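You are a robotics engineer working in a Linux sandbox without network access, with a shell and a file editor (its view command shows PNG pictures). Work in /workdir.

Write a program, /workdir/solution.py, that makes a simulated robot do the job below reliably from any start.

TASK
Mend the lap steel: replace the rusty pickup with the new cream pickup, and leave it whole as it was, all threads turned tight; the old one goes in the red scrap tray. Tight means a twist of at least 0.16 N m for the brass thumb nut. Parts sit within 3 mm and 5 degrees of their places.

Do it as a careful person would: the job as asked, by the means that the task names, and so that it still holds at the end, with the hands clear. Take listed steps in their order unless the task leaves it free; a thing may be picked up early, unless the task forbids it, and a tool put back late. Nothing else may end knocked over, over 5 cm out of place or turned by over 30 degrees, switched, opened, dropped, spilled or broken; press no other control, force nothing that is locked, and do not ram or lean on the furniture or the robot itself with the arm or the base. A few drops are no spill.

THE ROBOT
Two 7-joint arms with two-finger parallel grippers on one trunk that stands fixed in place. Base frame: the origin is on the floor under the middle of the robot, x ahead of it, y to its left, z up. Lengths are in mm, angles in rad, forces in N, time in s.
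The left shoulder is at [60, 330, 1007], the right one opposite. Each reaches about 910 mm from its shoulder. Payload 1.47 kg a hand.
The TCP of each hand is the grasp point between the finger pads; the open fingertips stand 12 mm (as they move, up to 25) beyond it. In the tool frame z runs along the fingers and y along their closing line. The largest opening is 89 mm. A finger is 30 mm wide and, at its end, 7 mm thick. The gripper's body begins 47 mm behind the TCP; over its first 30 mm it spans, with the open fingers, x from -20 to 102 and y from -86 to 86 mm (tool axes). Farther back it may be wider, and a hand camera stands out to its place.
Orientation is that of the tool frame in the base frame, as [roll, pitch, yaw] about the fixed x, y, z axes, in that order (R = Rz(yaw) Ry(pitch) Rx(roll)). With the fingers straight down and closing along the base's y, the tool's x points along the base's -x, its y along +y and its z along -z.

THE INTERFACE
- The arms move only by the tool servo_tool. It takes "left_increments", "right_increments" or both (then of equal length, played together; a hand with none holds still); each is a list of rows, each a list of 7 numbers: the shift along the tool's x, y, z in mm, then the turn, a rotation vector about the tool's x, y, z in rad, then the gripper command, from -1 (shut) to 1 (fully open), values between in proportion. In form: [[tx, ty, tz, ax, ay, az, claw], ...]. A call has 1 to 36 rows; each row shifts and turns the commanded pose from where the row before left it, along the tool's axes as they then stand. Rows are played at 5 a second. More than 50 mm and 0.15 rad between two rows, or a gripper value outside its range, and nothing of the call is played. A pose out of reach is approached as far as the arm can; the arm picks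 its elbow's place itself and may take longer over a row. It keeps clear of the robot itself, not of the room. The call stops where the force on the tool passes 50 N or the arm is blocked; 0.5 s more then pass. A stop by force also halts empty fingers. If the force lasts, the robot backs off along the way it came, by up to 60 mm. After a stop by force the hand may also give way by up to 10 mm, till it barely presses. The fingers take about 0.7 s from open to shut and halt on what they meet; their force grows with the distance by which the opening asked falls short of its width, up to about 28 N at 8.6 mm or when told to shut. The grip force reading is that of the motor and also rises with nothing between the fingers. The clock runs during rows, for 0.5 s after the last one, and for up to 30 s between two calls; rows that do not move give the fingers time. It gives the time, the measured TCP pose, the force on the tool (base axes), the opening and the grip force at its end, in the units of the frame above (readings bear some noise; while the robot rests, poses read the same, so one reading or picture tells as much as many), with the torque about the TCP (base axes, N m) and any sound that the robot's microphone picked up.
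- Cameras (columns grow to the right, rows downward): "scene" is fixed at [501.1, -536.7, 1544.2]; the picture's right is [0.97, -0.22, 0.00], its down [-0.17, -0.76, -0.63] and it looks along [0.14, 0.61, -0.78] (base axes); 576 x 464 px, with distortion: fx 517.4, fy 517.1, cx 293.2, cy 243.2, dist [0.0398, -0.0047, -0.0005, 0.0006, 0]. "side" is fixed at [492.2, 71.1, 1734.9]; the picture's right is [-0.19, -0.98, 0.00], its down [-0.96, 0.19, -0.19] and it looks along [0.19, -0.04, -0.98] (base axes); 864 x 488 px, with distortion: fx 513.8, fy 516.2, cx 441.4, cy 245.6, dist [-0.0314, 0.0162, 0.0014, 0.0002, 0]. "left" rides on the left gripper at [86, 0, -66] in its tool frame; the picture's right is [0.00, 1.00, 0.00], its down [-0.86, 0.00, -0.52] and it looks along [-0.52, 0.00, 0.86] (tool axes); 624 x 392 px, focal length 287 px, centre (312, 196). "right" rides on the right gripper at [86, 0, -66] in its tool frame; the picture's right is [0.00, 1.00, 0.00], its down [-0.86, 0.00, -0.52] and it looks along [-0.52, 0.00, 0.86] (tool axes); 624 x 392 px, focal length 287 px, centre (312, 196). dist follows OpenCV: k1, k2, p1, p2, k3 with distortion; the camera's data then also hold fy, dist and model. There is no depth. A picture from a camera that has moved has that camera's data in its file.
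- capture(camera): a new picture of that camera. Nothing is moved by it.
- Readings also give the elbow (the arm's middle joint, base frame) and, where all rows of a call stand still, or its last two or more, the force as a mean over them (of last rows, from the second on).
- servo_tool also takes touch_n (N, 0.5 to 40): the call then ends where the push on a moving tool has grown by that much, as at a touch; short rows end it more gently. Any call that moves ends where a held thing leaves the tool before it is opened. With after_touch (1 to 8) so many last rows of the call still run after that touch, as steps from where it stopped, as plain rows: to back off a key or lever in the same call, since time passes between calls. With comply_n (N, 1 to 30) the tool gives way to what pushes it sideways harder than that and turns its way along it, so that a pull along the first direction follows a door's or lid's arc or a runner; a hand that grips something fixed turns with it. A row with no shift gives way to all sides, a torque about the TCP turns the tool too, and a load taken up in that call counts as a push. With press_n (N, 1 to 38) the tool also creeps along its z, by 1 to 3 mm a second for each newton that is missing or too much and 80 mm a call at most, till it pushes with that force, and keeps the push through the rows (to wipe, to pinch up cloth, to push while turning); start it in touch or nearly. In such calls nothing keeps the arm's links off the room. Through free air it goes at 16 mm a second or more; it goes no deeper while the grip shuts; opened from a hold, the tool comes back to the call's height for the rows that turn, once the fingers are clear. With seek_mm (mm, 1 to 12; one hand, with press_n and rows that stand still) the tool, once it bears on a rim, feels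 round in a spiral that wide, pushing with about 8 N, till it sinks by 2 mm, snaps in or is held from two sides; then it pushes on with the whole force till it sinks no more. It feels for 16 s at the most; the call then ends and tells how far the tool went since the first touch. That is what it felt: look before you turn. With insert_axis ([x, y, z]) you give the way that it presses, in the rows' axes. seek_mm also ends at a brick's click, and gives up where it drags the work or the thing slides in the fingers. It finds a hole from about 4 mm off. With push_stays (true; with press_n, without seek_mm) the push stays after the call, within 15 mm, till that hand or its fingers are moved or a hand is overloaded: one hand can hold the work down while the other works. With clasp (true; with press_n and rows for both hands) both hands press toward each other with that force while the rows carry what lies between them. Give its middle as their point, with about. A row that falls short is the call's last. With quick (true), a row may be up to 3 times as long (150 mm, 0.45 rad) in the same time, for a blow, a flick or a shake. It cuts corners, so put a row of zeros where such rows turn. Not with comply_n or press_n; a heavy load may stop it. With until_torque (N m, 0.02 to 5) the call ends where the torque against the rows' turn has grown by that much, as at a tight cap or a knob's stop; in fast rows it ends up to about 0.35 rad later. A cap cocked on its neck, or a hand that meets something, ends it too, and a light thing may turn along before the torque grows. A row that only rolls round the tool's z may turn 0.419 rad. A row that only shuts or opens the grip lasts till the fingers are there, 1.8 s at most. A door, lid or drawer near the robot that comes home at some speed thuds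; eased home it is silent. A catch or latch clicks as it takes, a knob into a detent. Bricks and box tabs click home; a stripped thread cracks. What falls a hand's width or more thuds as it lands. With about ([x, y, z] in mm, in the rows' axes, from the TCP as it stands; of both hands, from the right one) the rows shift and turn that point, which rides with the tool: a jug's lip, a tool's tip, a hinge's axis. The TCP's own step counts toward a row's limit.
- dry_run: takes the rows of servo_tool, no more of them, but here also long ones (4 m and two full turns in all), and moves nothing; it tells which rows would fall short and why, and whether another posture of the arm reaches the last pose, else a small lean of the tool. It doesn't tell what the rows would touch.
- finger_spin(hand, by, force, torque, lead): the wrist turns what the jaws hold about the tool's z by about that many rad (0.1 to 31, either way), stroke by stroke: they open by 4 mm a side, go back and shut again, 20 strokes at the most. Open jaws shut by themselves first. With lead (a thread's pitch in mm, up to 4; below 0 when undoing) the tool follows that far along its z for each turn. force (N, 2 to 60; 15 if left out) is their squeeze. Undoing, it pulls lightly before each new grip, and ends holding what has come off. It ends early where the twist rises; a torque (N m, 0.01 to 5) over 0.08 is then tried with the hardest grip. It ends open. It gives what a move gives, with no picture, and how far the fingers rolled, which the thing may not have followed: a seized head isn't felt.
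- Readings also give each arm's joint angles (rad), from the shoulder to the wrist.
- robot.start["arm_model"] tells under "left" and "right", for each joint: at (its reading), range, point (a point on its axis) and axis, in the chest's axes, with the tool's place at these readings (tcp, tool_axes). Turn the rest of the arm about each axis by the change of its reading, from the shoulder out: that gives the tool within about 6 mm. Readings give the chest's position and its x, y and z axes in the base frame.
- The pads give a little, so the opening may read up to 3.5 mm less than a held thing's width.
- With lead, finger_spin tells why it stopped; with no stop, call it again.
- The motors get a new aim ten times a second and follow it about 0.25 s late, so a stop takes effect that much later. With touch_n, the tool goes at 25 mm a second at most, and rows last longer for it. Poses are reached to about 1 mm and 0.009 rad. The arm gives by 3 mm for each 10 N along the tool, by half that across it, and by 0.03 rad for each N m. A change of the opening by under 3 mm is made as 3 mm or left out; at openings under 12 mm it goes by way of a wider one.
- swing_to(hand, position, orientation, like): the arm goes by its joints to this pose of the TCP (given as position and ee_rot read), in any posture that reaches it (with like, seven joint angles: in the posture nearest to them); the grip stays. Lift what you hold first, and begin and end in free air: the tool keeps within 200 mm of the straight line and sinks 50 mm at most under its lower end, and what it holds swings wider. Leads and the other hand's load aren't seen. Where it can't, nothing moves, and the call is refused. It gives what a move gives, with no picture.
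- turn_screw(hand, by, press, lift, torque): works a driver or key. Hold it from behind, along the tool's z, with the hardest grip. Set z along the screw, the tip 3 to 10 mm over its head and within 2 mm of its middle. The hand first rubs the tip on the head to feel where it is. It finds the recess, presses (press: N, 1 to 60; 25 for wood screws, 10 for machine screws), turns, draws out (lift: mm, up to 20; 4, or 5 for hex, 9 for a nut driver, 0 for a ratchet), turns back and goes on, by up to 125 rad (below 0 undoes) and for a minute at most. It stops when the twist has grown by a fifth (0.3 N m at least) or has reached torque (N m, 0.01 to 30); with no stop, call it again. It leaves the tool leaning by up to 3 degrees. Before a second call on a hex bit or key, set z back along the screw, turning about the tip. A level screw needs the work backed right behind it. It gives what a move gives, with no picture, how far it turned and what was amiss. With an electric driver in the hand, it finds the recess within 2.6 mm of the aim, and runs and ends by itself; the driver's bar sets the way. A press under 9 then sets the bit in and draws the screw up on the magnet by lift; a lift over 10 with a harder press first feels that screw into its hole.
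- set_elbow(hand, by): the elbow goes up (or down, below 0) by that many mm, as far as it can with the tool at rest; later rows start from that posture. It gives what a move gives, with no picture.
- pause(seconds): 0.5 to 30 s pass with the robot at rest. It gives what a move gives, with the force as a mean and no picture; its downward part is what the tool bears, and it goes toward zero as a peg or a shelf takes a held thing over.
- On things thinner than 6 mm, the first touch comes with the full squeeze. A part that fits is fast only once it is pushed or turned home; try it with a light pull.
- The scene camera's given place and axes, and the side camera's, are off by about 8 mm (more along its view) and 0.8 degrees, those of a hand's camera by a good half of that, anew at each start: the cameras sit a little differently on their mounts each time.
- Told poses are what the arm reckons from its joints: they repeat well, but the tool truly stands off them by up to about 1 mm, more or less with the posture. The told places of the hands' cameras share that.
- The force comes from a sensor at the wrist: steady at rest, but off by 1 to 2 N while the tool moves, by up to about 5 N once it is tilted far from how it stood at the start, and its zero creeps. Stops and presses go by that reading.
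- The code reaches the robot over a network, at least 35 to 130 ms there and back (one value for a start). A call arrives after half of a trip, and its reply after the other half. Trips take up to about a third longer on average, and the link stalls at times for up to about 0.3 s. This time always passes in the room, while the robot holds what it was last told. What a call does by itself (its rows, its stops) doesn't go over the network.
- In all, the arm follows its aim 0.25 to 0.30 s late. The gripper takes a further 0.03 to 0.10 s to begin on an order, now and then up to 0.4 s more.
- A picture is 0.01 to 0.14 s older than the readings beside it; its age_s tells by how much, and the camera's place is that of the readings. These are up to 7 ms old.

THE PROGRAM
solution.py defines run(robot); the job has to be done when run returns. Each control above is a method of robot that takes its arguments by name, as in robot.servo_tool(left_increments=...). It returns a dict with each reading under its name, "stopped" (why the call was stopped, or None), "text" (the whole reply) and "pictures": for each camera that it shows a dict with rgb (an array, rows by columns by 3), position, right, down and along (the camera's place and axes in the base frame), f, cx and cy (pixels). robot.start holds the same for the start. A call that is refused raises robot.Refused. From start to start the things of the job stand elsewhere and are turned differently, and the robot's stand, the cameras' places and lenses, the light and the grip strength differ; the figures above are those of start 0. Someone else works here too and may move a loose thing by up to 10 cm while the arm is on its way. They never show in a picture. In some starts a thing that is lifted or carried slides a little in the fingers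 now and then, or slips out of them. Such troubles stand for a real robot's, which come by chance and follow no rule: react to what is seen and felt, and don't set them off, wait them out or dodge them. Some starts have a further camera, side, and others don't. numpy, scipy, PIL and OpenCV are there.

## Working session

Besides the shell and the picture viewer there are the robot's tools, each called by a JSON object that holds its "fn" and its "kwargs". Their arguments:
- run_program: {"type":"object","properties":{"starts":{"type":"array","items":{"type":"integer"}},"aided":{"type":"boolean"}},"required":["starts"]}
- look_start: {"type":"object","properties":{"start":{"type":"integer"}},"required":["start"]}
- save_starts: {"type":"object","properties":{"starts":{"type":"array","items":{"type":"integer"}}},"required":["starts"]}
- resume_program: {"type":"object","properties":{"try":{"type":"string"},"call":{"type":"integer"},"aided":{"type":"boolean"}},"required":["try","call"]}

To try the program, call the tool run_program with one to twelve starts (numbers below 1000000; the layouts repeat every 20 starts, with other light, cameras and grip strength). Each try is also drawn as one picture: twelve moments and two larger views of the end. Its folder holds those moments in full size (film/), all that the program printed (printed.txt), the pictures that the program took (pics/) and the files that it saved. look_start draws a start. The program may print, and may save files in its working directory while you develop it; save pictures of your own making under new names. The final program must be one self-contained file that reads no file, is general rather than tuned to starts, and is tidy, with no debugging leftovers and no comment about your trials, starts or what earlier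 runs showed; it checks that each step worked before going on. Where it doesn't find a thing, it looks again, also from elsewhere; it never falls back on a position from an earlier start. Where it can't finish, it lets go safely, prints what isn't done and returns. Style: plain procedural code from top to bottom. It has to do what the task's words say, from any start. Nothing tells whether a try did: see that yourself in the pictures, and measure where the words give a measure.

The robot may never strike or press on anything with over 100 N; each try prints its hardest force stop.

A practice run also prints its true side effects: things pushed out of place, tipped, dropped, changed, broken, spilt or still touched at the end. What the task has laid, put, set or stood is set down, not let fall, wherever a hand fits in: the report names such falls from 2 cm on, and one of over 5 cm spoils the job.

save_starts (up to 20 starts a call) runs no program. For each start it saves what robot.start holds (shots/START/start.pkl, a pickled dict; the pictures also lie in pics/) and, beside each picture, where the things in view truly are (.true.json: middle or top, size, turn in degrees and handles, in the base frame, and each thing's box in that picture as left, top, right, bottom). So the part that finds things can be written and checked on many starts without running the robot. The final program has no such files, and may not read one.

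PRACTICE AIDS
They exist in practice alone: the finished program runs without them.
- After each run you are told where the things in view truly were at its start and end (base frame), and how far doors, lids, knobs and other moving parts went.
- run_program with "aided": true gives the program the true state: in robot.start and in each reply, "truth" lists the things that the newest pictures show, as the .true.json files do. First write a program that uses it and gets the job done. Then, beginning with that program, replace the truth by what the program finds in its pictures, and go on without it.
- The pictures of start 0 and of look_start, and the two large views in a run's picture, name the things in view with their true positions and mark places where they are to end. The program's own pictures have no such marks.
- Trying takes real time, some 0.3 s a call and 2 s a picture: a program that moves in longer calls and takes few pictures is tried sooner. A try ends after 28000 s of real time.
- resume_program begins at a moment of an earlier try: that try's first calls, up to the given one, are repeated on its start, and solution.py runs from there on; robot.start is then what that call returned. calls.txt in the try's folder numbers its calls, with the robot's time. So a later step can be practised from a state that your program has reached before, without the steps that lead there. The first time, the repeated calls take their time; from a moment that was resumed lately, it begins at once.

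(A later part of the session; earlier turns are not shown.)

```bash
cd /workdir && sed -n 720,1090p solution.py
```

```text
def match(job, name, views, guess, slack, axes=np.eye(3)):
    """Fits a thing near a guess; gives the fit if its edges and its colour are there, and a pickup's poles."""
    pocketed = is_in_pocket(job, name, guess)
    shape = proud_of_pocket(job, guess) if pocketed else THINGS[name].shape
    views = [unhidden(job, name, guess, view) for view in views]
    found = fit(shape, guess, [outline_only(view) for view in views] if name == "tray" else views, slack, axes)
    if found.support < 0.6 or (THINGS[name].shape is PICKUP and len(found.marks) > 10 and found.marks.mean() < 0.45):
        return None
    if pocketed and corners(name, found.pose)[:, 2].min() < job.places["guitar"][2, 3] - POCKET_DEPTH - 2.5:
        return None  # that is the rim of the empty pocket
    return found if np.mean([colour_share(name, shape, found.pose, view) for view in views]) > 0.3 else None


def best_of(fits):
    return max(filter(None, fits), key=lambda found: found.merit, default=None)


def see(job, name, view):
    """Finds a thing where it should be, turned over there, or else standing on the table nearby; notes its pose."""
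    found = None if name in job.lost else match(job, name, [view], job.places[name], NEAR)
    if found is None and name not in job.lost and THINGS[name].shape is PICKUP and tilt(job.places[name]) > 1:
        found = match(job, name, [view], rolled(name, job.places[name], np.pi), NEAR)
    if found is None or found.support < 0.75:
        score, pose = spot(name, view)
        found = best_of([found, match(job, name, [view], pose, ROUGH) if score > 0.4 else None])
    if found is None:
        note_lost(job, name)
        raise Setback(f"the {name} is not where it was")
    note_place(job, name, found.pose)


def see_in_hand(job, hand, view):
    """Measures how the held part sits between the fingers; tells whether that worked."""
    arm = job.arms[hand]
    guess, axes = view.tool @ inverse(arm.grip), view.tool[:3, :3]
    sunk = match(job, arm.held, [view], guess, (0.7, 1, 4, 0.01, 0.02, 0.01), axes)
    slid = match(job, arm.held, [view], guess, (6, 1, 6, 0.015, 0.2, 0.015), axes)
    found = sunk if sunk and (not slid or sunk.support > slid.support - 0.08) else slid
    if found:
        job.places[arm.held] = found.pose
        arm.grip = inverse(found.pose) @ view.tool
    return bool(found)


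def regions(job, name, view):
    """A number for each pixel by what it should show: 0 table, 1 wood, 254 a border or the room, 255 a finger."""
    guitar = job.places["guitar"]
    rows, columns = np.nonzero(job.bare)
    table = PLAN[rows, columns][cv2.convexHull(np.c_[columns, rows], returnPoints=False).ravel()]
    rays = np.dstack([(np.dstack(np.meshgrid(*map(np.arange, view.blind.shape[::-1]))) - view.centre) / view.f,
                      np.ones(view.blind.shape)]) @ view.camera[:3, :3].T
    ground = view.camera[:3, 3] + rays * (TABLE - view.camera[2, 3]) / np.minimum(rays[..., 2:], -0.1)
    top = np.zeros(PLAN.shape[:2], np.uint8)
    fill_hull(top, cell_of(table), 1)
    on_table = sample(cv2.erode(top, np.ones((3, 3))), cell_of(ground), 0, cv2.INTER_NEAREST) > 0
    numbers = np.where(on_table & (apply(inverse(guitar), ground)[..., 0] < 110), 0, 254).astype(np.uint8)
    for solid, material in GUITAR + [(POCKET_MOUTH, 6 if name == "old pickup" else 1)]:
        paint(numbers, view, apply(guitar, solid), material or 3)
    for number, other in enumerate(set(job.places) - {name, "guitar"} - job.lost, 7):
        for solid in solids(other, job.places[other]):
            paint(numbers, view, solid, number)
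    numbers[cv2.morphologyEx(numbers, cv2.MORPH_GRADIENT, np.ones((7, 7))) > 0] = 254
    return np.maximum(numbers, view.blind)


def evidence(job, name, view):
    """From -1 to 1 for each pixel: whether it looks more like the part than like what should be there."""
    numbers = regions(job, name, view)
    like = likeness(view, THINGS[name].colour)
    signs = np.minimum(2 * like - 1, 0) * (numbers == 254)
    for number in np.unique(numbers[numbers < 254]):
        inside = numbers == number
        signs[inside] = (like - likeness(view, (*np.median(view.colour[inside], axis=0)[1:], 0.22, 0.22)))[inside]
    wood = numbers == 1
    if name == "old pickup" and wood.any():  # rust has the colour of wood, but is mottled
        light = view.colour[..., 0]
        smooth = cv2.GaussianBlur(light * wood, (0, 0), 3) / cv2.GaussianBlur(wood + 1e-6, (0, 0), 3)
        mottle = cv2.medianBlur(np.uint8(np.minimum(abs(light - smooth) * wood * 1000, 255)), 7)[wood]
        signs[wood] = 2 * np.clip((mottle - np.median(mottle) - 4) / 20, 0, 1) * np.minimum(3 * like[wood], 1) - 1
    return np.float32(signs)


def covered(views, maps, surface, turns, places):
    """For many poses at once: the evidence that the part's outline takes in, in square mm."""
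    points, normals = surface
    total = np.zeros(len(places))
    for view, image in zip(views, maps):
        seen = (view.camera[:3, :3].T @ turns).astype(np.float32)
        at = seen @ points.T + np.float32(apply(inverse(view.camera), places))[..., None]
        depth = np.maximum(at[:, 2], 20)
        area = np.maximum(-(at * (seen @ normals.T)).sum(1), 0) / depth ** 3
        pixels = (at[:, :2] / depth[:, None]).transpose(0, 2, 1) * view.f + np.float32(view.centre)
        total += (area * sample(image, pixels)).sum(1) * (view.camera[2, 3] - TABLE) ** 2
    return total / len(views)


def scatter(views, maps, count, dice):
    """Random points above the table that lie on the evidence in one of the views."""
    odds = np.array([np.maximum(cv2.blur(image, (7, 7)), 0) ** 2 for image in maps], float) + 1e-12
    which, rows, columns = np.unravel_index(dice.choice(odds.size, count, p=odds.ravel() / odds.sum()), odds.shape)
    cameras = np.array([view.camera for view in views])[which]
    rays = np.c_[(np.c_[columns, rows] - views[0].centre) / views[0].f, np.ones(count)]
    rays = (cameras[:, :3, :3] @ rays[..., None])[..., 0]
    return cameras[:, :3, 3] + rays * (dice.uniform(TABLE, TABLE + 70, (count, 1)) - cameras[:, 2:3, 3]) / rays[:, 2:]


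def hunt(job, name, views, maps, lie=None):
    """The likeliest poses of a part: random ones, each then improved by trials.

    With a lie, the part rests flat, rolled by that angle about its x; without one it may lean anyhow.
    """
    dice, count = np.random.default_rng(0), 12000
    centre, heights = middle(name), height_map(job, name)
    surface = np.float32(skin([solid - centre for solid in solids(name)], 240))
    depth = centre[2] - corners(name, rolled(name, np.eye(4), lie or 0))[:, 2].min()
    freedom = np.array([6, 6, 6, 0.25, 0.25, 0.25] if lie is None else [6, 6, 0, 0, 0, 0.25])
    turns = Rotation.from_rotvec(dice.uniform(-np.pi, np.pi, (count, 1)) * UP) * Rotation.from_rotvec(
        dice.normal(size=(count, 3)) * dice.choice((0.5, 2), (count, 1)) if lie is None else (lie, 0, 0))
    places = scatter(views, maps, count, dice) - turns.apply(dice.choice(surface[0], count)) / 2
    for number, spread in enumerate(np.geomspace(1, 0.1, 24)):
        if lie is not None:
            places[:, 2] = sample(heights, cell_of(places)[None], TABLE, cv2.INTER_NEAREST)[0] + depth
        scores = covered(views, maps, surface, turns.as_matrix(), places)
        winners = np.arange(0, len(scores), 8) + scores.reshape(-1, 8).argmax(1)
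        winners = winners[np.argsort(-scores[winners])[:300 - 10 * number]]
        best = [frame(places[n], turns[n].as_matrix()) @ frame(-centre) for n in winners[:70] if scores[n] > 40]
        jumps = dice.normal(size=(8 * len(winners), 6)) * spread * freedom
        jumps[::8] = 0
        turns = Rotation.from_rotvec(jumps[:, 3:]) * turns[winners.repeat(8)]
        places = np.clip(places[winners.repeat(8)] + jumps[:, :3], (-2000, -2000, TABLE + 8), (2000, 2000, TABLE + 85))
    poses = []
    for pose in best:
        if all(distance(pose, other) > 8 or angle_between(twin(name, pose, other), other) > 0.3 for other in poses):
            poses.append(pose)
    return poses


def pin_down(job, name, views):
    """The pose of a part, however it lies, from close views; None if it does not show there."""
    maps, side = [evidence(job, name, view) for view in views], THINGS[name].side
    flat = [pose for lie in (0, side, -side, np.pi) for pose in hunt(job, name, views, maps, lie)[:2]]
    askew = hunt(job, name, views, maps)[:5] + [job.places["guitar"] @ THINGS[name].seat]
    askew += [rolled(name, askew[0], n * np.pi / 2) for n in (1, 2, 3)]  # an outline hardly tells which side is up
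    if THINGS[name].shape is PICKUP:  # it may lie in the pocket on any side, or wedged on an edge
        sunk = job.places["guitar"] @ THINGS[name].seat
        askew += [raised(rolled(name, sunk, n * np.pi / 4), 5 * (n % 2)) for n in range(1, 8)]
    if name in job.places:  # it may have fallen straight down
        last = job.places[name]
        askew.append(raised(last, -headroom(height_map(job, name), corners(name, last))))
    flat = best_of(match(job, name, views, guess, FLAT) for guess in flat)
    askew = best_of(match(job, name, views, guess, ASKEW) for guess in askew)
    found = flat if flat and (not askew or flat.merit > 0.9 * askew.merit) else askew
    return found and found.pose


def lookouts(job, name):
    """One view after another: over the thing's last place, from the fixed cameras, then along the table."""
    if name in job.places:
        place = np.append(job.places[name][:2, 3], TABLE)
        yield look_wide(job, nearest_hands(job, place)[0], place)
    for hand in HANDS:
        go_home(job, hand)
    for camera in job.robot.start["pictures"]:
        if camera not in HANDS:
            yield look(job, camera)
    for y in (100, 400, -200, -500):
        place = np.array([640, y, TABLE])
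        yield look_wide(job, nearest_hands(job, place)[0], place)


def leads(job, name):
    """The places worth a close look for a thing, one after another."""
    if name in PARTS and name in job.places:
        yield job.places[name]
    for view in lookouts(job, name):
        if name in PARTS:
            yield from hunt(job, name, [view], [evidence(job, name, view)])[:1]
        else:
            score, guess = spot(name, view)
            yield from [guess] if score > 0.4 else []


def search(job, name):
    """Looks for a thing that is not where it was, and makes sure of it from close by."""
    if name in job.places and name not in job.lost:
        return
    note_lost(job, name)
    for guess in leads(job, name):
        place = middle(name, guess) if name in PARTS else guess[:3, 3]
        hand = nearest_hands(job, place)[0]
        with suppress(Setback):
            if name not in PARTS:
                return see(job, name, look_at(job, hand, place, 340, lean=0.2))
            pose = pin_down(job, name, look_round(job, hand, place))
            if pose is not None:
                return note_place(job, name, pose)
    raise Setback(f"the {name} is nowhere to be seen")


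def solve_mount(views, fits, height, weight):
    """How the camera sits on its mount, and the pose of a level thing, from fits of it in several views."""
    guess = frame((*fits[0].pose[:2, 3], height), heading(fits[0].pose) * UP)
    spread = np.array([5, 5, 5, 0.008, 0.008, 0.008, 30, 30, 0.3, 0.0005, 0.0005, 0.2] + [0.4] * 3 * len(views))

    def unpack(values):
        values = values * spread
        return frame(values[:3], values[3:6]), nudged(guess, np.eye(3), values[6:12]), values[12:].reshape(-1, 3)

    def misses(values):
        mount, pose, arm_errors = unpack(values)
        terms = [values]
        for view, found, error in zip(views, fits, arm_errors):
            pixels = project(view, apply(pose, found.points) + error, view.told @ mount)
            terms.append(((pixels - found.targets) * found.normals).sum(1) * weight / np.sqrt(len(pixels)))
        return np.concatenate(terms)

    result = least_squares(misses, np.zeros(len(spread)))
    if result.cost > weight ** 2 * len(views):
        raise Setback("the views do not agree")
    return unpack(result.x)[:2]


def calibrate(job, hand, name, height, weight):
    """Looks at a thing from three sides to learn both its pose and how the hand's camera sits."""
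    search(job, name)
    wide = look_wide(job, hand, job.places[name][:3, 3])
    see(job, name, wide)
    views = look_round(job, hand, job.places[name][:3, 3])
    fits = [match(job, name, [view], job.places[name], (6, 6, 5, 0.01, 0.01, 0.02)) for view in views]
    if not all(fits):
        raise Setback(f"the {name} is not where it was")
    job.arms[hand].mount, pose = solve_mount(views, fits, height, weight)
    note_place(job, name, pose)
    wide.camera = wide.told @ job.arms[hand].mount
    note_bare_table(job, wide)


def survey(job):
    """Finds the guitar, the tray and the new pickup, and calibrates both hands' cameras."""
    start = job.robot.start
    views = {camera: make_view(picture, opening=start.get(camera + "_opening"))
             for camera, picture in start["pictures"].items()}
    for name in {"guitar", "tray", "new pickup"} - set(job.places):
        score, pose = max((spot(name, view) for view in views.values()), key=lambda item: item[0])
        if score > 0.5:
            note_place(job, name, pose)
    for hand in HANDS:
        note_bare_table(job, views[hand])
        go_home(job, hand)
    search(job, "guitar")
    job.worker, helper = nearest_hands(job, job.places["guitar"][:3, 3])
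    calibrate(job, helper, "tray", TABLE, weight=4)
    calibrate(job, job.worker, "guitar", TABLE + 42, weight=10)


# ---------------------------------------------------------------- choosing grips and places

HOVER = 40
SHORT_OF = frame(-HOVER * UP)
LEANS = np.arange(-0.4, 1.16, 0.025)  # about the closing line; above 0 the camera rises
UPS = np.array([np.sin(LEANS), 0 * LEANS, -np.cos(LEANS)])  # upward at each lean, in the tool's frame


def facing(job, hand, name, pose):
    """The same pose of a symmetric thing, with its x as nearly as may be away from the shoulder."""
    return twin(name, pose, frame(turn=outward(job, hand, pose[:3, 3]) * UP))


def wide_of(width):
    return min(width + 17, OPEN)


def fits_at(job, hand, heights, tool, width):
    """Whether a hand can come to this pose with open fingers, and close them, without meeting anything."""
    stages = ((tool, width), (tool, wide_of(width)), (tool @ SHORT_OF, wide_of(width)))
    return (is_easy(job, hand, tool) and within_reach(job, hand, raised(tool, HOVER))
            and all(headroom(heights, apply(pose, hand_points(opening))) > 1 for pose, opening in stages))


def square_grip(job, hand, name, poses, most_lean):
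    """The usual grip on an upright part, leaning as little as lets the hand take it to all these poses."""
    heights, thing = height_map(job, name), THINGS[name]
    for hold, lean in product(thing.holds, np.arange(0, most_lean + 0.01, 0.05)):
        grip = frame((hold + 14 * np.sin(lean)) * UP) @ HANG @ frame(turn=(0, lean, 0))
        tools = [facing(job, hand, name, pose) @ grip for pose in poses]
        if (tilt(poses[0]) < 0.25 and fits_at(job, hand, heights, tools[0], thing.width)
                and all(within_reach(job, hand, raised(tool, HOVER)) for tool in tools)):
            return grip
    return None


def pinches(name, pose):
    """The many ways to pinch a part as it lies: how awkward each is, the tool's pose and the width."""
    for (axis, width, point), side in product(THINGS[name].pinches, (-1, 1)):
        across = side * pose[:3, :3] @ axis
        if abs(across[2]) < 0.55:
            ahead = np.cross(UP, across) / np.hypot(*across[:2])
            level = frame(apply(pose, point), np.array([ahead, across, np.cross(ahead, across)]).T)
            for lean, aside, depth in product(np.arange(-3, 6) * 0.15, (-10, -5, 0, 5, 10), np.arange(9, -5, -2.6)):
                cost = 0.5 * abs(lean) + abs(across[2]) + 0.02 * (abs(aside) - depth) + 0.005 * (abs(point[0]) + width)
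                yield cost, level @ frame(turn=(0, lean, 0)) @ frame((aside, 0, depth - fingertip(width))), width


@cache
def hand_depths(width):
    """How far a hand reaches below its TCP at each lean, both holding this width and letting it go."""
    return (np.vstack([*finger_solids(width), *finger_solids(wide_of(width)), *HAND_BODY]) @ UPS).min(0)


def setting_lean(name, grip, width):
    """How the tool is to lean when it sets the part on the table, and how poor the outcome is.

    Upright is best. A part that cannot be righted in one go is laid on its side, to be taken anew.
    """
    part = inverse(grip)
    hand_first = hand_depths(width) < (corners(name, part) @ UPS).min(0) + 2.5
    tilts = np.arccos(np.clip(part[:3, 2] @ UPS, -1, 1))
    on_end = abs(part[:3, 0] @ UPS) * (THINGS[name].period > 0)
    costs = np.where(tilts < THINGS[name].steady, tilts, 2 + abs(tilts - np.pi / 2) + on_end)
    costs += 0.2 * abs(LEANS) + 9 * hand_first
    return LEANS[costs.argmin()], costs.min()


def any_grip(job, name):
    """The hand, tool pose and width with which a part is best taken as it lies and set down again."""
    pose, heights = job.places[name], height_map(job, name)
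    plans = sorted(((cost + setting_lean(name, inverse(pose) @ tool, width)[1], tool, width)
                    for cost, tool, width in pinches(name, pose)), key=lambda plan: plan[0])
    hands = nearest_hands(job, pose[:3, 3])
    for (_, tool, width), hand in product(plans, hands):
        if fits_at(job, hand, heights, tool, width):
            return hand, tool, width
    note_lost(job, name)
    raise Setback(f"there is no way to take the {name} as it lies")


def resting(job, hand, place, aside):
    """The pose in which a hand, turned aside from facing outward, sets its part on the table at a place."""
    arm = job.arms[hand]
    lean, _ = setting_lean(arm.held, arm.grip, arm.width)
    pose = frame(turn=(outward(job, hand, place) + aside) * UP) @ HANG @ frame(turn=(0, lean, 0)) @ inverse(arm.grip)
    return frame(place - (*middle(arm.held, pose)[:2], corners(arm.held, pose)[:, 2].min())) @ pose


def room_for(job, name):
    """For each cell of the table, how far bare table reaches beyond the part's ends there."""
    bare = np.uint8(job.bare & (height_map(job, name) == TABLE))
    return cv2.distanceTransform(bare, cv2.DIST_L2, 5) * CELL - max(corners(name)[:, 0].max(), 30)


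def free_place(job, hand, wish, taker):
    """A bare place near the wished one, from which the taker can have the held part; and the hand's turn there."""
    arm = job.arms[hand]
    heights, room = height_map(job, arm.held), room_for(job, arm.held)[::3, ::3]
    places = np.c_[PLAN[::3, ::3][room > 8], np.full((room > 8).sum(), TABLE)]
    places = places[np.argsort(np.linalg.norm(places - wish, axis=1) - 3 * np.minimum(room[room > 8], 30))]
    lean, outcome = setting_lean(arm.held, arm.grip, arm.width)
    top_out = np.copysign(np.pi / 2, arm.grip[1, 2])  # a part on its side is best taken with its top pointing outward
    for place, aside in product(places, (0,) if outcome < 2 and lean < 0.4 else (top_out, -top_out)):
        if (within_reach(job, taker, frame(place + 2 * HOVER * UP) @ HANG)
                and fits_at(job, hand, heights, resting(job, hand, place, aside) @ arm.grip, arm.width)):
            return place, aside
    raise Setback(f"there is no room to put the {arm.held} down")


# ---------------------------------------------------------------- taking and placing

def approach(job, hand, name, tool, width):
    """Looks at a part from just short of a tool pose and, if it is where it was thought to be, closes in."""
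```

```bash
cd /workdir && sed -n 1090,1460p solution.py
```

```text
    """Looks at a part from just short of a tool pose and, if it is where it was thought to be, closes in."""
    before = job.places[name]
    travel(job, hand, tool @ SHORT_OF, wide_of(width))
    try:
        see(job, "guitar" if name in job.seated else name, look(job, hand))
    except Setback:
        if name not in job.doubted:
            job.doubted.add(name)
            raise
        note_place(job, name, before)  # it shows badly from here, but a search has just made sure of it
    job.doubted.discard(name)
    pose = twin(name, job.places[name], before)
    if distance(before, pose) > 10 or angle_between(before, pose) > 0.2:
        return False
    job.places[name], tool = pose, pose @ inverse(before) @ tool
    move(job, hand, tool @ SHORT_OF @ frame(10 * UP))
    if move(job, hand, tool, step=5, touch_n=5) and distance(job.arms[hand].aim, tool) > 2.5:
        note_lost(job, name)
        raise Setback(f"the fingers met something on the way to the {name}")
    return True


def lift(job, hand, name, grip, width):
    arm = job.arms[hand]
    if not is_holding(job, hand, width):
        note_lost(job, name)
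        raise Setback(f"the fingers missed the {name}")
    arm.held, arm.grip, arm.width = name, grip, width
    job.seated.discard(name)
    if move(job, hand, raised(arm.aim, 14), step=3, touch_n=12):
        raise Setback(f"the {name} is stuck")


def take(job, hand, name, tool, width):
    """Picks a part up; tells whether it was still there to be picked up so."""
    grip = inverse(job.places[name]) @ tool
    if not approach(job, hand, name, tool, width):
        return False
    set_jaws(job, hand, 0)
    lift(job, hand, name, grip, width)
    return True


def fetch(job, name, seat, most_lean=0.2):
    """Takes a part squarely, in a hand that reaches the seat. One that lies askew or too far off is first moved."""
    hands = nearest_hands(job, seat[:3, 3])
    for _ in range(7):
        search(job, name)
        grips = {hand: square_grip(job, hand, name, [job.places[name], seat], most_lean) for hand in hands}
        hand = next((hand for hand in hands if grips[hand] is not None), None)
        if hand:
            job.places[name] = facing(job, hand, name, job.places[name])
            if take(job, hand, name, job.places[name] @ grips[hand], THINGS[name].width):
                return hand
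        else:
            hand, tool, width = any_grip(job, name)
            if take(job, hand, name, tool, width):
                put_on_table(job, hand, job.places[name][:3, 3], hands[0])
    raise Setback(f"the {name} cannot be brought where it belongs")


def bring(job, hand, pose):
    """Carries the held part over a pose. Near its pocket, a pickup keeps to a lane clear of stud and hand rest."""
    name = job.arms[hand].held
    if THINGS[name].shape is PICKUP:
        here, lane = job.places[name], [frame(job.places["guitar"][:3, :3] @ (x, -28, 0)) for x in (0, -130)]
        start, end = off_seat(job, name, here)[0], off_seat(job, name, pose)[0]
        if start < 10 < end:
            for shift in lane:
                carry(job, hand, shift @ here)
        elif end < 10 and start > 100:
            for shift in reversed(lane):
                carry(job, hand, shift @ pose)
    carry(job, hand, pose)


def lower(job, hand, pose):
    """Lowers the held part to a pose till it touches; gives how far above the pose it stopped."""
    arm = job.arms[hand]
    height = (job.places[arm.held] - pose)[2, 3]
    move(job, hand, raised(pose, height) @ arm.grip)
    if height < 15 or not move(job, hand, raised(pose, 13) @ arm.grip, step=4, touch_n=4):
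        move(job, hand, raised(pose, -6) @ arm.grip, step=1.5, touch_n=4)
    return (job.places[arm.held] - pose)[2, 3]


def release(job, hand):
    """Opens the fingers, draws them back and gives a picture of what they left."""
    arm = job.arms[hand]
    arm.held = None
    set_jaws(job, hand, wide_of(arm.width))
    move(job, hand, arm.aim @ SHORT_OF, step=10)
    return look(job, hand)


def put_on_table(job, hand, wish, taker):
    name = job.arms[hand].held
    for _ in range(4):
        place, aside = free_place(job, hand, wish, taker)
        bring(job, hand, resting(job, hand, place, aside))
        view = look(job, hand)
        see_in_hand(job, hand, view)
        note_bare_table(job, view)
        column, row = np.round(cell_of(place)).astype(int)
        if room_for(job, name)[row, column] > 0:
            if lower(job, hand, resting(job, hand, place, aside)) < 12:
                view = release(job, hand)
                with suppress(Setback):  # a part that has rolled over is searched for when it is needed
                    see(job, name, view)
                return
            job.bare &= np.linalg.norm(PLAN - place[:2], axis=2) > 30
    raise Setback(f"no clear place was found for the {name}")


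def put_into(job, hand, base, seat):
    """Lowers the held part to its seat in the tray or on the guitar; gives how far above it stopped."""
    name = job.arms[hand].held
    for _ in range(3):
        before = job.places[base] @ seat
        bring(job, hand, facing(job, hand, name, before))
        view = look(job, hand)
        if not see_in_hand(job, hand, view):
            raise Setback(f"the {name} does not sit well in the fingers")
        see(job, base, view)
        pose = job.places[base] @ seat
        if distance(before, pose) < 10:
            return lower(job, hand, twin(name, pose, job.places[name]))
    raise Setback(f"the {base} does not stay put")


# ---------------------------------------------------------------- the nut

NUT_GRIP = raised(HANG, THINGS["nut"].holds[0])
THREAD = 6  # its length; the pitch is 1
TIGHT = 0.16  # N m


def on_stud(job):
    aside, above, angle = off_seat(job, "nut", job.places["nut"])
    return aside < 2.5 and above < 10 and angle < 0.12


def go_to_nut(job, hand):
    if not approach(job, hand, "nut", facing(job, hand, "nut", job.places["nut"]) @ NUT_GRIP, THINGS["nut"].width):
        raise Setback("the nut is not where it was")


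def centre_on_nut(job, hand):
    """Sets the open fingers squarely round the nut, as high as it now stands on its stud; gives that height."""
    arm = job.arms[hand]
    view = look(job, hand)
    see(job, "guitar", view)
    seat = job.places["guitar"] @ THINGS["nut"].seat
    height = np.clip((arm.aim - seat @ NUT_GRIP)[2, 3], 0, THREAD)
    found = match(job, "nut", [view], raised(seat, height), (0.4, 0.4, 3, 0.01, 0.01, 0))
    if found is None:
        note_lost(job, "nut")
        raise Setback("the nut is not on its stud")
    height = (found.pose - seat)[2, 3]
    job.places["nut"] = frame(seat[:3, 3] + height * UP, heading(arm.aim) * UP)
    move(job, hand, job.places["nut"] @ NUT_GRIP, step=3)
    return height


def comes_away(job, hand):
    """Grips the nut and pulls lightly; lets go again if the thread still holds it."""
    set_jaws(job, hand, 0)
    if not move(job, hand, raised(job.arms[hand].aim, 6), step=1, touch_n=5):
        return True
    set_jaws(job, hand, wide_of(THINGS["nut"].width))
    centre_on_nut(job, hand)
    return False


def unscrew(job, hand):
    go_to_nut(job, hand)
    job.seated.discard("nut")
    height = centre_on_nut(job, hand)
    for _ in range(10):
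        spin(job, hand, by=-float(np.clip(2 * np.pi * (THREAD + 0.5 - height), 5, 31)), lead=-1)
        if not is_holding(job, hand, THINGS["nut"].width):
            height = centre_on_nut(job, hand)
            if height < THREAD - 0.7 or not comes_away(job, hand):
                continue
        return lift(job, hand, "nut", NUT_GRIP, THINGS["nut"].width)
    raise Setback("the nut does not come off")


def holds_twist(job, hand):
    """Turns the gripped nut on by a few degrees at most, till the wrist at rest feels the twist that is asked for."""
    idle, twist = job.reading[hand + "_moment"][2], 0
    set_jaws(job, hand, 0)
    for _ in range(7):
        follow(job, hand, [job.arms[hand].aim @ frame(turn=0.02 * UP)] * 4)
        twist = job.reading[hand + "_moment"][2] - idle
        if twist > 1.1 * TIGHT:
            break
    set_jaws(job, hand, wide_of(THINGS["nut"].width))
    return twist > 1.1 * TIGHT


def screw_tight(job, hand):
    for turn in (3, 31, 31, 31, 31, 31):
        stopped = spin(job, hand, by=turn, lead=1, torque=1.5 * TIGHT)
        height = centre_on_nut(job, hand)
        if stopped and height < 1.8 and holds_twist(job, hand):
            return
    raise Setback("the nut does not come tight")


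# ---------------------------------------------------------------- the steps

def take_nut_off(job):
    hand, name = job.worker, "nut"
    search(job, "guitar")
    search(job, name)
    beside = apply(job.places["guitar"], (-135, 75, 0))
    if on_stud(job):
        unscrew(job, hand)
        put_on_table(job, hand, beside, hand)
    elif corners(name, job.places[name])[:, 2].min() > TABLE + 15 or tilt(job.places[name]) > 0.2:
        hand, tool, width = any_grip(job, name)
        if not take(job, hand, name, tool, width):
            raise Setback("the nut is not where it was")
        put_on_table(job, hand, beside, job.worker)


def take_rest_off(job):
    """Stands the hand rest across the fretboard, out of the pickups' way."""
    name, stand = "hand rest", frame((0, -84, 0))
    search(job, "guitar")
    hand = fetch(job, name, job.places["guitar"] @ stand, most_lean=0.45)
    if put_into(job, hand, "guitar", stand) > 6:
        raise Setback(f"the {name} does not come to stand")
    see(job, name, release(job, hand))


def in_tray(job, name):
    points = apply(inverse(job.places["tray"]), corners(name, job.places[name]))
    return (abs(points) < (69, 49, 34)).all()


def scrap(job, name):
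    for thing in ("guitar", "tray", name):
        search(job, thing)
    floor = frame(4 * UP)
    if not in_tray(job, name):
        hand = fetch(job, name, job.places["tray"] @ floor)
        if put_into(job, hand, "tray", floor) > 7:
            raise Setback(f"the {name} does not reach the tray's floor")
        view = release(job, hand)
        see(job, "tray", view)
        see(job, name, view)
    if not in_tray(job, name):
        raise Setback(f"the {name} is not in the tray")


def is_seated(job, name):
    aside, above, angle = off_seat(job, name, job.places[name])
    return np.hypot(aside, above) < 2.2 and angle < 0.05


def check_seated(job, name, view):
    see(job, "guitar", view)
    found = match(job, name, [view], job.places["guitar"] @ THINGS[name].seat, (0.5, 0.5, 0.3, 0.003, 0.003, 0.005))
    if found and found.support > 0.75:
        job.places[name] = found.pose
    else:
        note_lost(job, name)
        search(job, name)
    if not is_seated(job, name):
        raise Setback(f"the {name} does not sit right")
    job.seated.add(name)


def put_on(job, name):
    """Fits a pickup or the hand rest to the guitar; where it catches, pushes a little, then tries just beside."""
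    search(job, "guitar")
    search(job, name)
    if is_seated(job, name):
        return job.seated.add(name)
    seat = THINGS[name].seat
    hand = fetch(job, name, job.places["guitar"] @ seat, most_lean=0.45)
    for beside in ((0, 0, 0), (0, 0.8, 0), (0, -0.8, 0), (0.8, 0, 0), (-0.8, 0, 0)):
        gap = put_into(job, hand, "guitar", frame(beside) @ seat)
        if gap > 2.5:
            move(job, hand, raised(job.arms[hand].aim, -gap - 5), step=1, touch_n=10)
        if off_seat(job, name, job.places[name])[1] < 2.5:
            return check_seated(job, name, release(job, hand))
    raise Setback(f"the {name} does not go home")


def put_nut_on(job):
    hand, name = job.worker, "nut"
    search(job, "guitar")
    search(job, name)
    if on_stud(job):
        go_to_nut(job, hand)
    else:
        thread = raised(THINGS[name].seat, THREAD)
        hand = fetch(job, name, job.places["guitar"] @ thread, most_lean=0)
        if abs(put_into(job, hand, "guitar", thread)) > 2.5:
            raise Setback("the nut does not find its stud")
        job.arms[hand].held = None
    screw_tight(job, hand)
    move(job, hand, raised(job.arms[hand].aim, HOVER), step=10)
    view = look_at(job, hand, apply(job.places["guitar"], (-15, 0, 0)), 200)
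    check_seated(job, "nut", view)
    check_seated(job, "hand rest", view)


def let_go(job):
    """Sets down whatever a hand still holds and takes the hands from the work."""
    for hand, arm in job.arms.items():
        try:
            if arm.held:
                put_on_table(job, hand, job.places[arm.held][:3, 3], hand)
        except (Setback, job.robot.Refused) as trouble:
            print(f"While setting down: {trouble}.")
        try:
            if arm.held:
                move(job, hand, raised(arm.aim, TABLE + 15 - arm.aim[2, 3]), step=3, touch_n=4)
                note_lost(job, arm.held)
                arm.held = None
            if arm.opening == 0:
                set_jaws(job, hand, wide_of(max(job.reading[hand + "_opening"], 24)))
            go_home(job, hand)
        except (Setback, job.robot.Refused) as trouble:
            print(f"While letting go: {trouble}.")


TRIES = 10


def attempt(job, what, step, *arguments):
    for _ in range(TRIES):
        try:
            step(job, *arguments)
            return True
        except (Setback, job.robot.Refused) as trouble:
            print(f"Could not yet {what}: {trouble}.")
            let_go(job)
    return False


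STEPS = (
    ("find the guitar", survey),
    ("take the nut off", take_nut_off),
    ("take the hand rest off", take_rest_off),
    ("put the old pickup in the tray", scrap, "old pickup"),
    ("fit the new pickup", put_on, "new pickup"),
    ("put the hand rest back", put_on, "hand rest"),
    ("screw the nut tight", put_nut_on),
)


def run(robot):
    job = begin(robot)
    for number, step in enumerate(STEPS):
        if not attempt(job, *step):
            print("Not done: " + "; ".join(left[0] for left in STEPS[number:]) + ".")
            break
    else:
        print("The lap steel is mended.")
    for hand in HANDS:
        attempt(job, "clear the hands", go_home, hand)
```

{"fn": "run_program", "kwargs": {"starts": [200,201,202,203,204,205,206,207,208,209,210,211], "aided": false}}

```text
start 200: the program ran to its end; ended at 678 s after 178 calls; force stops 0; side effects: none; picture: runs/036_start200/film.png
truly, at the start (base frame, mm): new cream pickup middle [594.0, -16.0, 751.0], turned 176.0 degrees; chrome hand rest middle [735.0, 200.0, 794.0], turned -90.0 degrees; brass thumb nut middle [671.0, 200.0, 803.0], turned -90.0 degrees; rusty pickup middle [735.0, 200.0, 783.0], turned -90.0 degrees; scrap top [595.0, -200.0, 744.0], turned -90.0 degrees; red scrap tray middle [595.0, -200.0, 755.0], turned -90.0 degrees
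truly, at the end (base frame, mm): new cream pickup middle [734.0, 200.0, 783.0], turned -90.0 degrees; chrome hand rest middle [735.0, 200.0, 794.0], turned -90.0 degrees; brass thumb nut middle [671.0, 200.0, 803.0], turned -111.0 degrees; rusty pickup middle [594.0, -197.0, 755.0], turned 0.0 degrees; scrap top [595.0, -200.0, 744.0], turned -90.0 degrees; red scrap tray middle [595.0, -200.0, 755.0], turned -90.0 degrees
The lap steel is mended.

start 201: the program ran to its end; ended at 671 s after 198 calls; force stops 0; side effects: none; picture: runs/036_start201/film.png
truly, at the start (base frame, mm): new cream pickup middle [569.0, -168.0, 751.0], turned -10.0 degrees; chrome hand rest middle [735.0, 100.0, 794.0], turned -90.0 degrees; brass thumb nut middle [671.0, 100.0, 803.0], turned -90.0 degrees; rusty pickup middle [735.0, 100.0, 783.0], turned -90.0 degrees; scrap top [595.0, -300.0, 744.0], turned -90.0 degrees; red scrap tray middle [595.0, -300.0, 755.0], turned -90.0 degrees; lap steel guitar middle [735.0, -182.0, 768.0], turned -90.0 degrees
truly, at the end (base frame, mm): new cream pickup middle [735.0, 99.0, 783.0], turned 90.0 degrees; chrome hand rest middle [735.0, 99.0, 794.0], turned -90.0 degrees; brass thumb nut middle [671.0, 99.0, 803.0], turned -118.0 degrees; rusty pickup middle [595.0, -300.0, 755.0], turned 0.0 degrees; scrap top [595.0, -300.0, 744.0], turned -90.0 degrees; red scrap tray middle [595.0, -300.0, 755.0], turned -90.0 degrees
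Could not yet put the old pickup in the tray: the old pickup slipped from the fingers.
The lap steel is mended.

start 202: the program ran to its end; ended at 640 s after 184 calls; force stops 0; side effects: none; picture: runs/036_start202/film.png
truly, at the start (base frame, mm): new cream pickup middle [591.0, 121.0, 751.0], turned 144.0 degrees; chrome hand rest middle [735.0, 200.0, 794.0], turned -90.0 degrees; brass thumb nut middle [671.0, 200.0, 803.0], turned -90.0 degrees; rusty pickup middle [735.0, 200.0, 783.0], turned -90.0 degrees; scrap top [595.0, -200.0, 744.0], turned -90.0 degrees; red scrap tray middle [595.0, -200.0, 755.0], turned -90.0 degrees; lap steel guitar middle [735.0, -82.0, 768.0], turned -90.0 degrees; leaflet middle [941.0, 174.0, 873.0], turned -88.0 degrees
truly, at the end (base frame, mm): new cream pickup middle [736.0, 200.0, 783.0], turned 90.0 degrees; chrome hand rest middle [736.0, 200.0, 794.0], turned -90.0 degrees; brass thumb nut middle [671.0, 200.0, 803.0], turned 63.0 degrees; rusty pickup middle [595.0, -199.0, 755.0], turned 0.0 degrees; scrap top [595.0, -200.0, 744.0], turned -90.0 degrees; red scrap tray middle [595.0, -200.0, 755.0], turned -90.0 degrees
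The lap steel is mended.

start 203: the program ran to its end; ended at 705 s after 186 calls; force stops 0; side effects: none; picture: runs/036_start203/film.png
truly, at the start (base frame, mm): new cream pickup middle [558.0, 149.0, 751.0], turned -78.0 degrees; chrome hand rest middle [735.0, 200.0, 794.0], turned -90.0 degrees; brass thumb nut middle [671.0, 200.0, 803.0], turned -90.0 degrees; rusty pickup middle [735.0, 200.0, 783.0], turned -90.0 degrees; scrap top [595.0, -200.0, 744.0], turned -90.0 degrees; red scrap tray middle [595.0, -200.0, 755.0], turned -90.0 degrees
truly, at the end (base frame, mm): new cream pickup middle [735.0, 201.0, 783.0], turned -90.0 degrees; chrome hand rest middle [735.0, 200.0, 794.0], turned -90.0 degrees; brass thumb nut middle [671.0, 201.0, 803.0], turned -100.0 degrees; rusty pickup middle [596.0, -198.0, 755.0], turned 0.0 degrees; scrap top [595.0, -200.0, 744.0], turned -90.0 degrees; red scrap tray middle [595.0, -200.0, 755.0], turned -90.0 degrees
The lap steel is mended.

start 204: the program ran to its end; ended at 604 s after 157 calls; force stops 0; side effects: none; picture: runs/036_start204/film.png
truly, at the start (base frame, mm): new cream pickup middle [585.0, 177.0, 751.0], turned -111.0 degrees; chrome hand rest middle [735.0, 300.0, 794.0], turned -90.0 degrees; brass thumb nut middle [671.0, 300.0, 803.0], turned -90.0 degrees; rusty pickup middle [735.0, 300.0, 783.0], turned -90.0 degrees; scrap top [595.0, -100.0, 744.0], turned -90.0 degrees; red scrap tray middle [595.0, -100.0, 755.0], turned -90.0 degrees; lap steel guitar middle [735.0, 18.0, 768.0], turned -90.0 degrees
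truly, at the end (base frame, mm): new cream pickup middle [735.0, 300.0, 783.0], turned -90.0 degrees; chrome hand rest middle [736.0, 300.0, 794.0], turned -90.0 degrees; brass thumb nut middle [671.0, 300.0, 803.0], turned 70.0 degrees; scrap top [595.0, -100.0, 744.0], turned -90.0 degrees; leaflet middle [948.0, 368.0, 873.0], turned -87.0 degrees
The lap steel is mended.

start 205: the program ran to its end; ended at 587 s after 153 calls; force stops 0; side effects: none; picture: runs/036_start205/film.png
truly, at the start (base frame, mm): new cream pickup middle [574.0, 178.0, 751.0], turned 2.0 degrees; chrome hand rest middle [735.0, 250.0, 794.0], turned -90.0 degrees; brass thumb nut middle [671.0, 250.0, 803.0], turned -90.0 degrees; rusty pickup middle [735.0, 250.0, 783.0], turned -90.0 degrees; scrap top [595.0, -150.0, 744.0], turned -90.0 degrees; red scrap tray middle [595.0, -150.0, 755.0], turned -90.0 degrees; lap steel guitar middle [735.0, -32.0, 768.0], turned -90.0 degrees
truly, at the end (base frame, mm): new cream pickup middle [735.0, 250.0, 783.0], turned 90.0 degrees; chrome hand rest middle [735.0, 250.0, 794.0], turned -90.0 degrees; brass thumb nut middle [671.0, 250.0, 803.0], turned -151.0 degrees; rusty pickup middle [596.0, -154.0, 755.0], turned 180.0 degrees; scrap top [595.0, -150.0, 744.0], turned -90.0 degrees; red scrap tray middle [595.0, -150.0, 755.0], turned -90.0 degrees
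The lap steel is mended.

start 206: the program ran to its end; ended at 616 s after 173 calls; force stops 0; side effects: none; picture: runs/036_start206/film.png
truly, at the start (base frame, mm): new cream pickup middle [558.0, -8.0, 751.0], turned 100.0 degrees; chrome hand rest middle [735.0, 200.0, 794.0], turned -90.0 degrees; brass thumb nut middle [671.0, 200.0, 803.0], turned -90.0 degrees; rusty pickup middle [735.0, 200.0, 783.0], turned -90.0 degrees; scrap top [595.0, -200.0, 744.0], turned -90.0 degrees; red scrap tray middle [595.0, -200.0, 755.0], turned -90.0 degrees; lap steel guitar middle [735.0, -82.0, 768.0], turned -90.0 degrees
truly, at the end (base frame, mm): new cream pickup middle [734.0, 199.0, 783.0], turned 90.0 degrees; chrome hand rest middle [735.0, 199.0, 794.0], turned -90.0 degrees; brass thumb nut middle [671.0, 199.0, 803.0], turned -119.0 degrees; rusty pickup middle [596.0, -199.0, 755.0], turned 0.0 degrees; scrap top [595.0, -200.0, 744.0], turned -90.0 degrees; red scrap tray middle [595.0, -200.0, 755.0], turned -90.0 degrees
The lap steel is mended.

start 207: the program ran to its end; ended at 633 s after 184 calls; force stops 0; side effects: none; picture: runs/036_start207/film.png
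truly, at the start (base frame, mm): new cream pickup middle [550.0, -34.0, 751.0], turned 178.0 degrees; chrome hand rest middle [735.0, 200.0, 794.0], turned -90.0 degrees; brass thumb nut middle [671.0, 200.0, 803.0], turned -90.0 degrees; rusty pickup middle [735.0, 200.0, 783.0], turned -90.0 degrees; scrap top [595.0, -200.0, 744.0], turned -90.0 degrees; red scrap tray middle [595.0, -200.0, 755.0], turned -90.0 degrees
truly, at the end (base frame, mm): new cream pickup middle [735.0, 200.0, 783.0], turned -90.0 degrees; chrome hand rest middle [736.0, 199.0, 794.0], turned -90.0 degrees; brass thumb nut middle [671.0, 200.0, 803.0], turned -116.0 degrees; rusty pickup middle [595.0, -198.0, 755.0], turned 0.0 degrees; scrap top [595.0, -200.0, 744.0], turned -90.0 degrees; red scrap tray middle [595.0, -200.0, 755.0], turned -90.0 degrees
The lap steel is mended.

start 208: the program ran to its end; ended at 616 s after 174 calls; force stops 0; side effects: none; picture: runs/036_start208/film.png
truly, at the start (base frame, mm): new cream pickup middle [585.0, 116.0, 751.0], turned -42.0 degrees; chrome hand rest middle [735.0, 150.0, 794.0], turned -90.0 degrees; brass thumb nut middle [671.0, 150.0, 803.0], turned -90.0 degrees; rusty pickup middle [735.0, 150.0, 783.0], turned -90.0 degrees; scrap top [595.0, -250.0, 744.0], turned -90.0 degrees; red scrap tray middle [595.0, -250.0, 755.0], turned -90.0 degrees; lap steel guitar middle [735.0, -132.0, 768.0], turned -90.0 degrees
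truly, at the end (base frame, mm): new cream pickup middle [735.0, 149.0, 783.0], turned -90.0 degrees; chrome hand rest middle [735.0, 149.0, 794.0], turned -90.0 degrees; brass thumb nut middle [671.0, 150.0, 803.0], turned 57.0 degrees; rusty pickup middle [596.0, -251.0, 755.0], turned 0.0 degrees; scrap top [595.0, -250.0, 744.0], turned -90.0 degrees; red scrap tray middle [595.0, -250.0, 755.0], turned -90.0 degrees
The lap steel is mended.

start 209: the program ran to its end; ended at 1884 s after 781 calls; force stops 0; side effects: ls body was pushed out of place; ls scrap was pushed out of place; picture: runs/036_start209/film.png
truly, at the start (base frame, mm): new cream pickup middle [556.0, 56.0, 751.0], turned 34.0 degrees; chrome hand rest middle [735.0, 200.0, 794.0], turned -90.0 degrees; brass thumb nut middle [671.0, 200.0, 803.0], turned -90.0 degrees; rusty pickup middle [735.0, 200.0, 783.0], turned -90.0 degrees; scrap top [595.0, -200.0, 744.0], turned -90.0 degrees; red scrap tray middle [595.0, -200.0, 755.0], turned -90.0 degrees; lap steel guitar middle [735.0, -82.0, 768.0], turned -90.0 degrees
truly, at the end (base frame, mm): new cream pickup middle [556.0, 56.0, 751.0], turned 34.0 degrees; chrome hand rest middle [605.0, 371.0, 794.0], turned -84.0 degrees; brass thumb nut middle [513.0, 330.0, 760.0], turned -139.0 degrees; rusty pickup middle [605.0, 371.0, 783.0], turned -83.0 degrees; scrap top [565.0, -133.0, 744.0], turned -78.0 degrees; lap steel guitar middle [637.0, 92.0, 768.0], turned -83.0 degrees
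Could not yet take the nut off: the nut slipped from the fingers.
Could not yet take the hand rest off: the left arm did not get there (it fell short).
While setting down: the left arm did not get there (it fell short).
Could not yet take the hand rest off: the hand rest is nowhere to be seen.
Could not yet take the hand rest off: the hand rest is nowhere to be seen.
Could not yet take the hand rest off: the hand rest is nowhere to be seen.
Could not yet take the hand rest off: there is no way to take the hand rest as it lies.
Could not yet take the hand rest off: the hand rest is nowhere to be seen.
Could not yet take the hand rest off: the hand rest is nowhere to be seen.
Could not yet take the hand rest off: the hand rest is nowhere to be seen.
Could not yet take the hand rest off: the hand rest is nowhere to be seen.
Could not yet take the hand rest off: the hand rest is nowhere to be seen.
Not done: take the hand rest off; put the old pickup in the tray; fit the new pickup; put the hand rest back; screw the nut tight.

start 210: the program ran to its end; ended at 608 s after 182 calls; force stops 0; side effects: none; picture: runs/036_start210/film.png
truly, at the start (base frame, mm): new cream pickup middle [554.0, 128.0, 751.0], turned -34.0 degrees; chrome hand rest middle [735.0, 200.0, 794.0], turned -90.0 degrees; brass thumb nut middle [671.0, 200.0, 803.0], turned -90.0 degrees; rusty pickup middle [735.0, 200.0, 783.0], turned -90.0 degrees; scrap top [595.0, -200.0, 744.0], turned -90.0 degrees; red scrap tray middle [595.0, -200.0, 755.0], turned -90.0 degrees; lap steel guitar middle [735.0, -82.0, 768.0], turned -90.0 degrees
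truly, at the end (base frame, mm): new cream pickup middle [735.0, 201.0, 783.0], turned -90.0 degrees; chrome hand rest middle [736.0, 200.0, 794.0], turned -90.0 degrees; brass thumb nut middle [671.0, 200.0, 803.0], turned -119.0 degrees; rusty pickup middle [594.0, -198.0, 755.0], turned 0.0 degrees; scrap top [595.0, -200.0, 744.0], turned -90.0 degrees; red scrap tray middle [595.0, -200.0, 755.0], turned -90.0 degrees
The lap steel is mended.

start 211: the program ran to its end; ended at 672 s after 213 calls; force stops 0; side effects: none; picture: runs/036_start211/film.png
truly, at the start (base frame, mm): new cream pickup middle [574.0, -128.0, 751.0], turned -173.0 degrees; chrome hand rest middle [735.0, 100.0, 794.0], turned -90.0 degrees; brass thumb nut middle [671.0, 100.0, 803.0], turned -90.0 degrees; rusty pickup middle [735.0, 100.0, 783.0], turned -90.0 degrees; scrap top [595.0, -300.0, 744.0], turned -90.0 degrees; red scrap tray middle [595.0, -300.0, 755.0], turned -90.0 degrees; lap steel guitar middle [735.0, -182.0, 768.0], turned -90.0 degrees
truly, at the end (base frame, mm): new cream pickup middle [734.0, 100.0, 783.0], turned -90.0 degrees; chrome hand rest middle [734.0, 100.0, 794.0], turned -90.0 degrees; brass thumb nut middle [670.0, 100.0, 803.0], turned -116.0 degrees; rusty pickup middle [596.0, -299.0, 755.0], turned 0.0 degrees; scrap top [595.0, -300.0, 744.0], turned -90.0 degrees; red scrap tray middle [595.0, -300.0, 755.0], turned -90.0 degrees
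Could not yet screw the nut tight: the fingers missed the nut.
The lap steel is mended.
```

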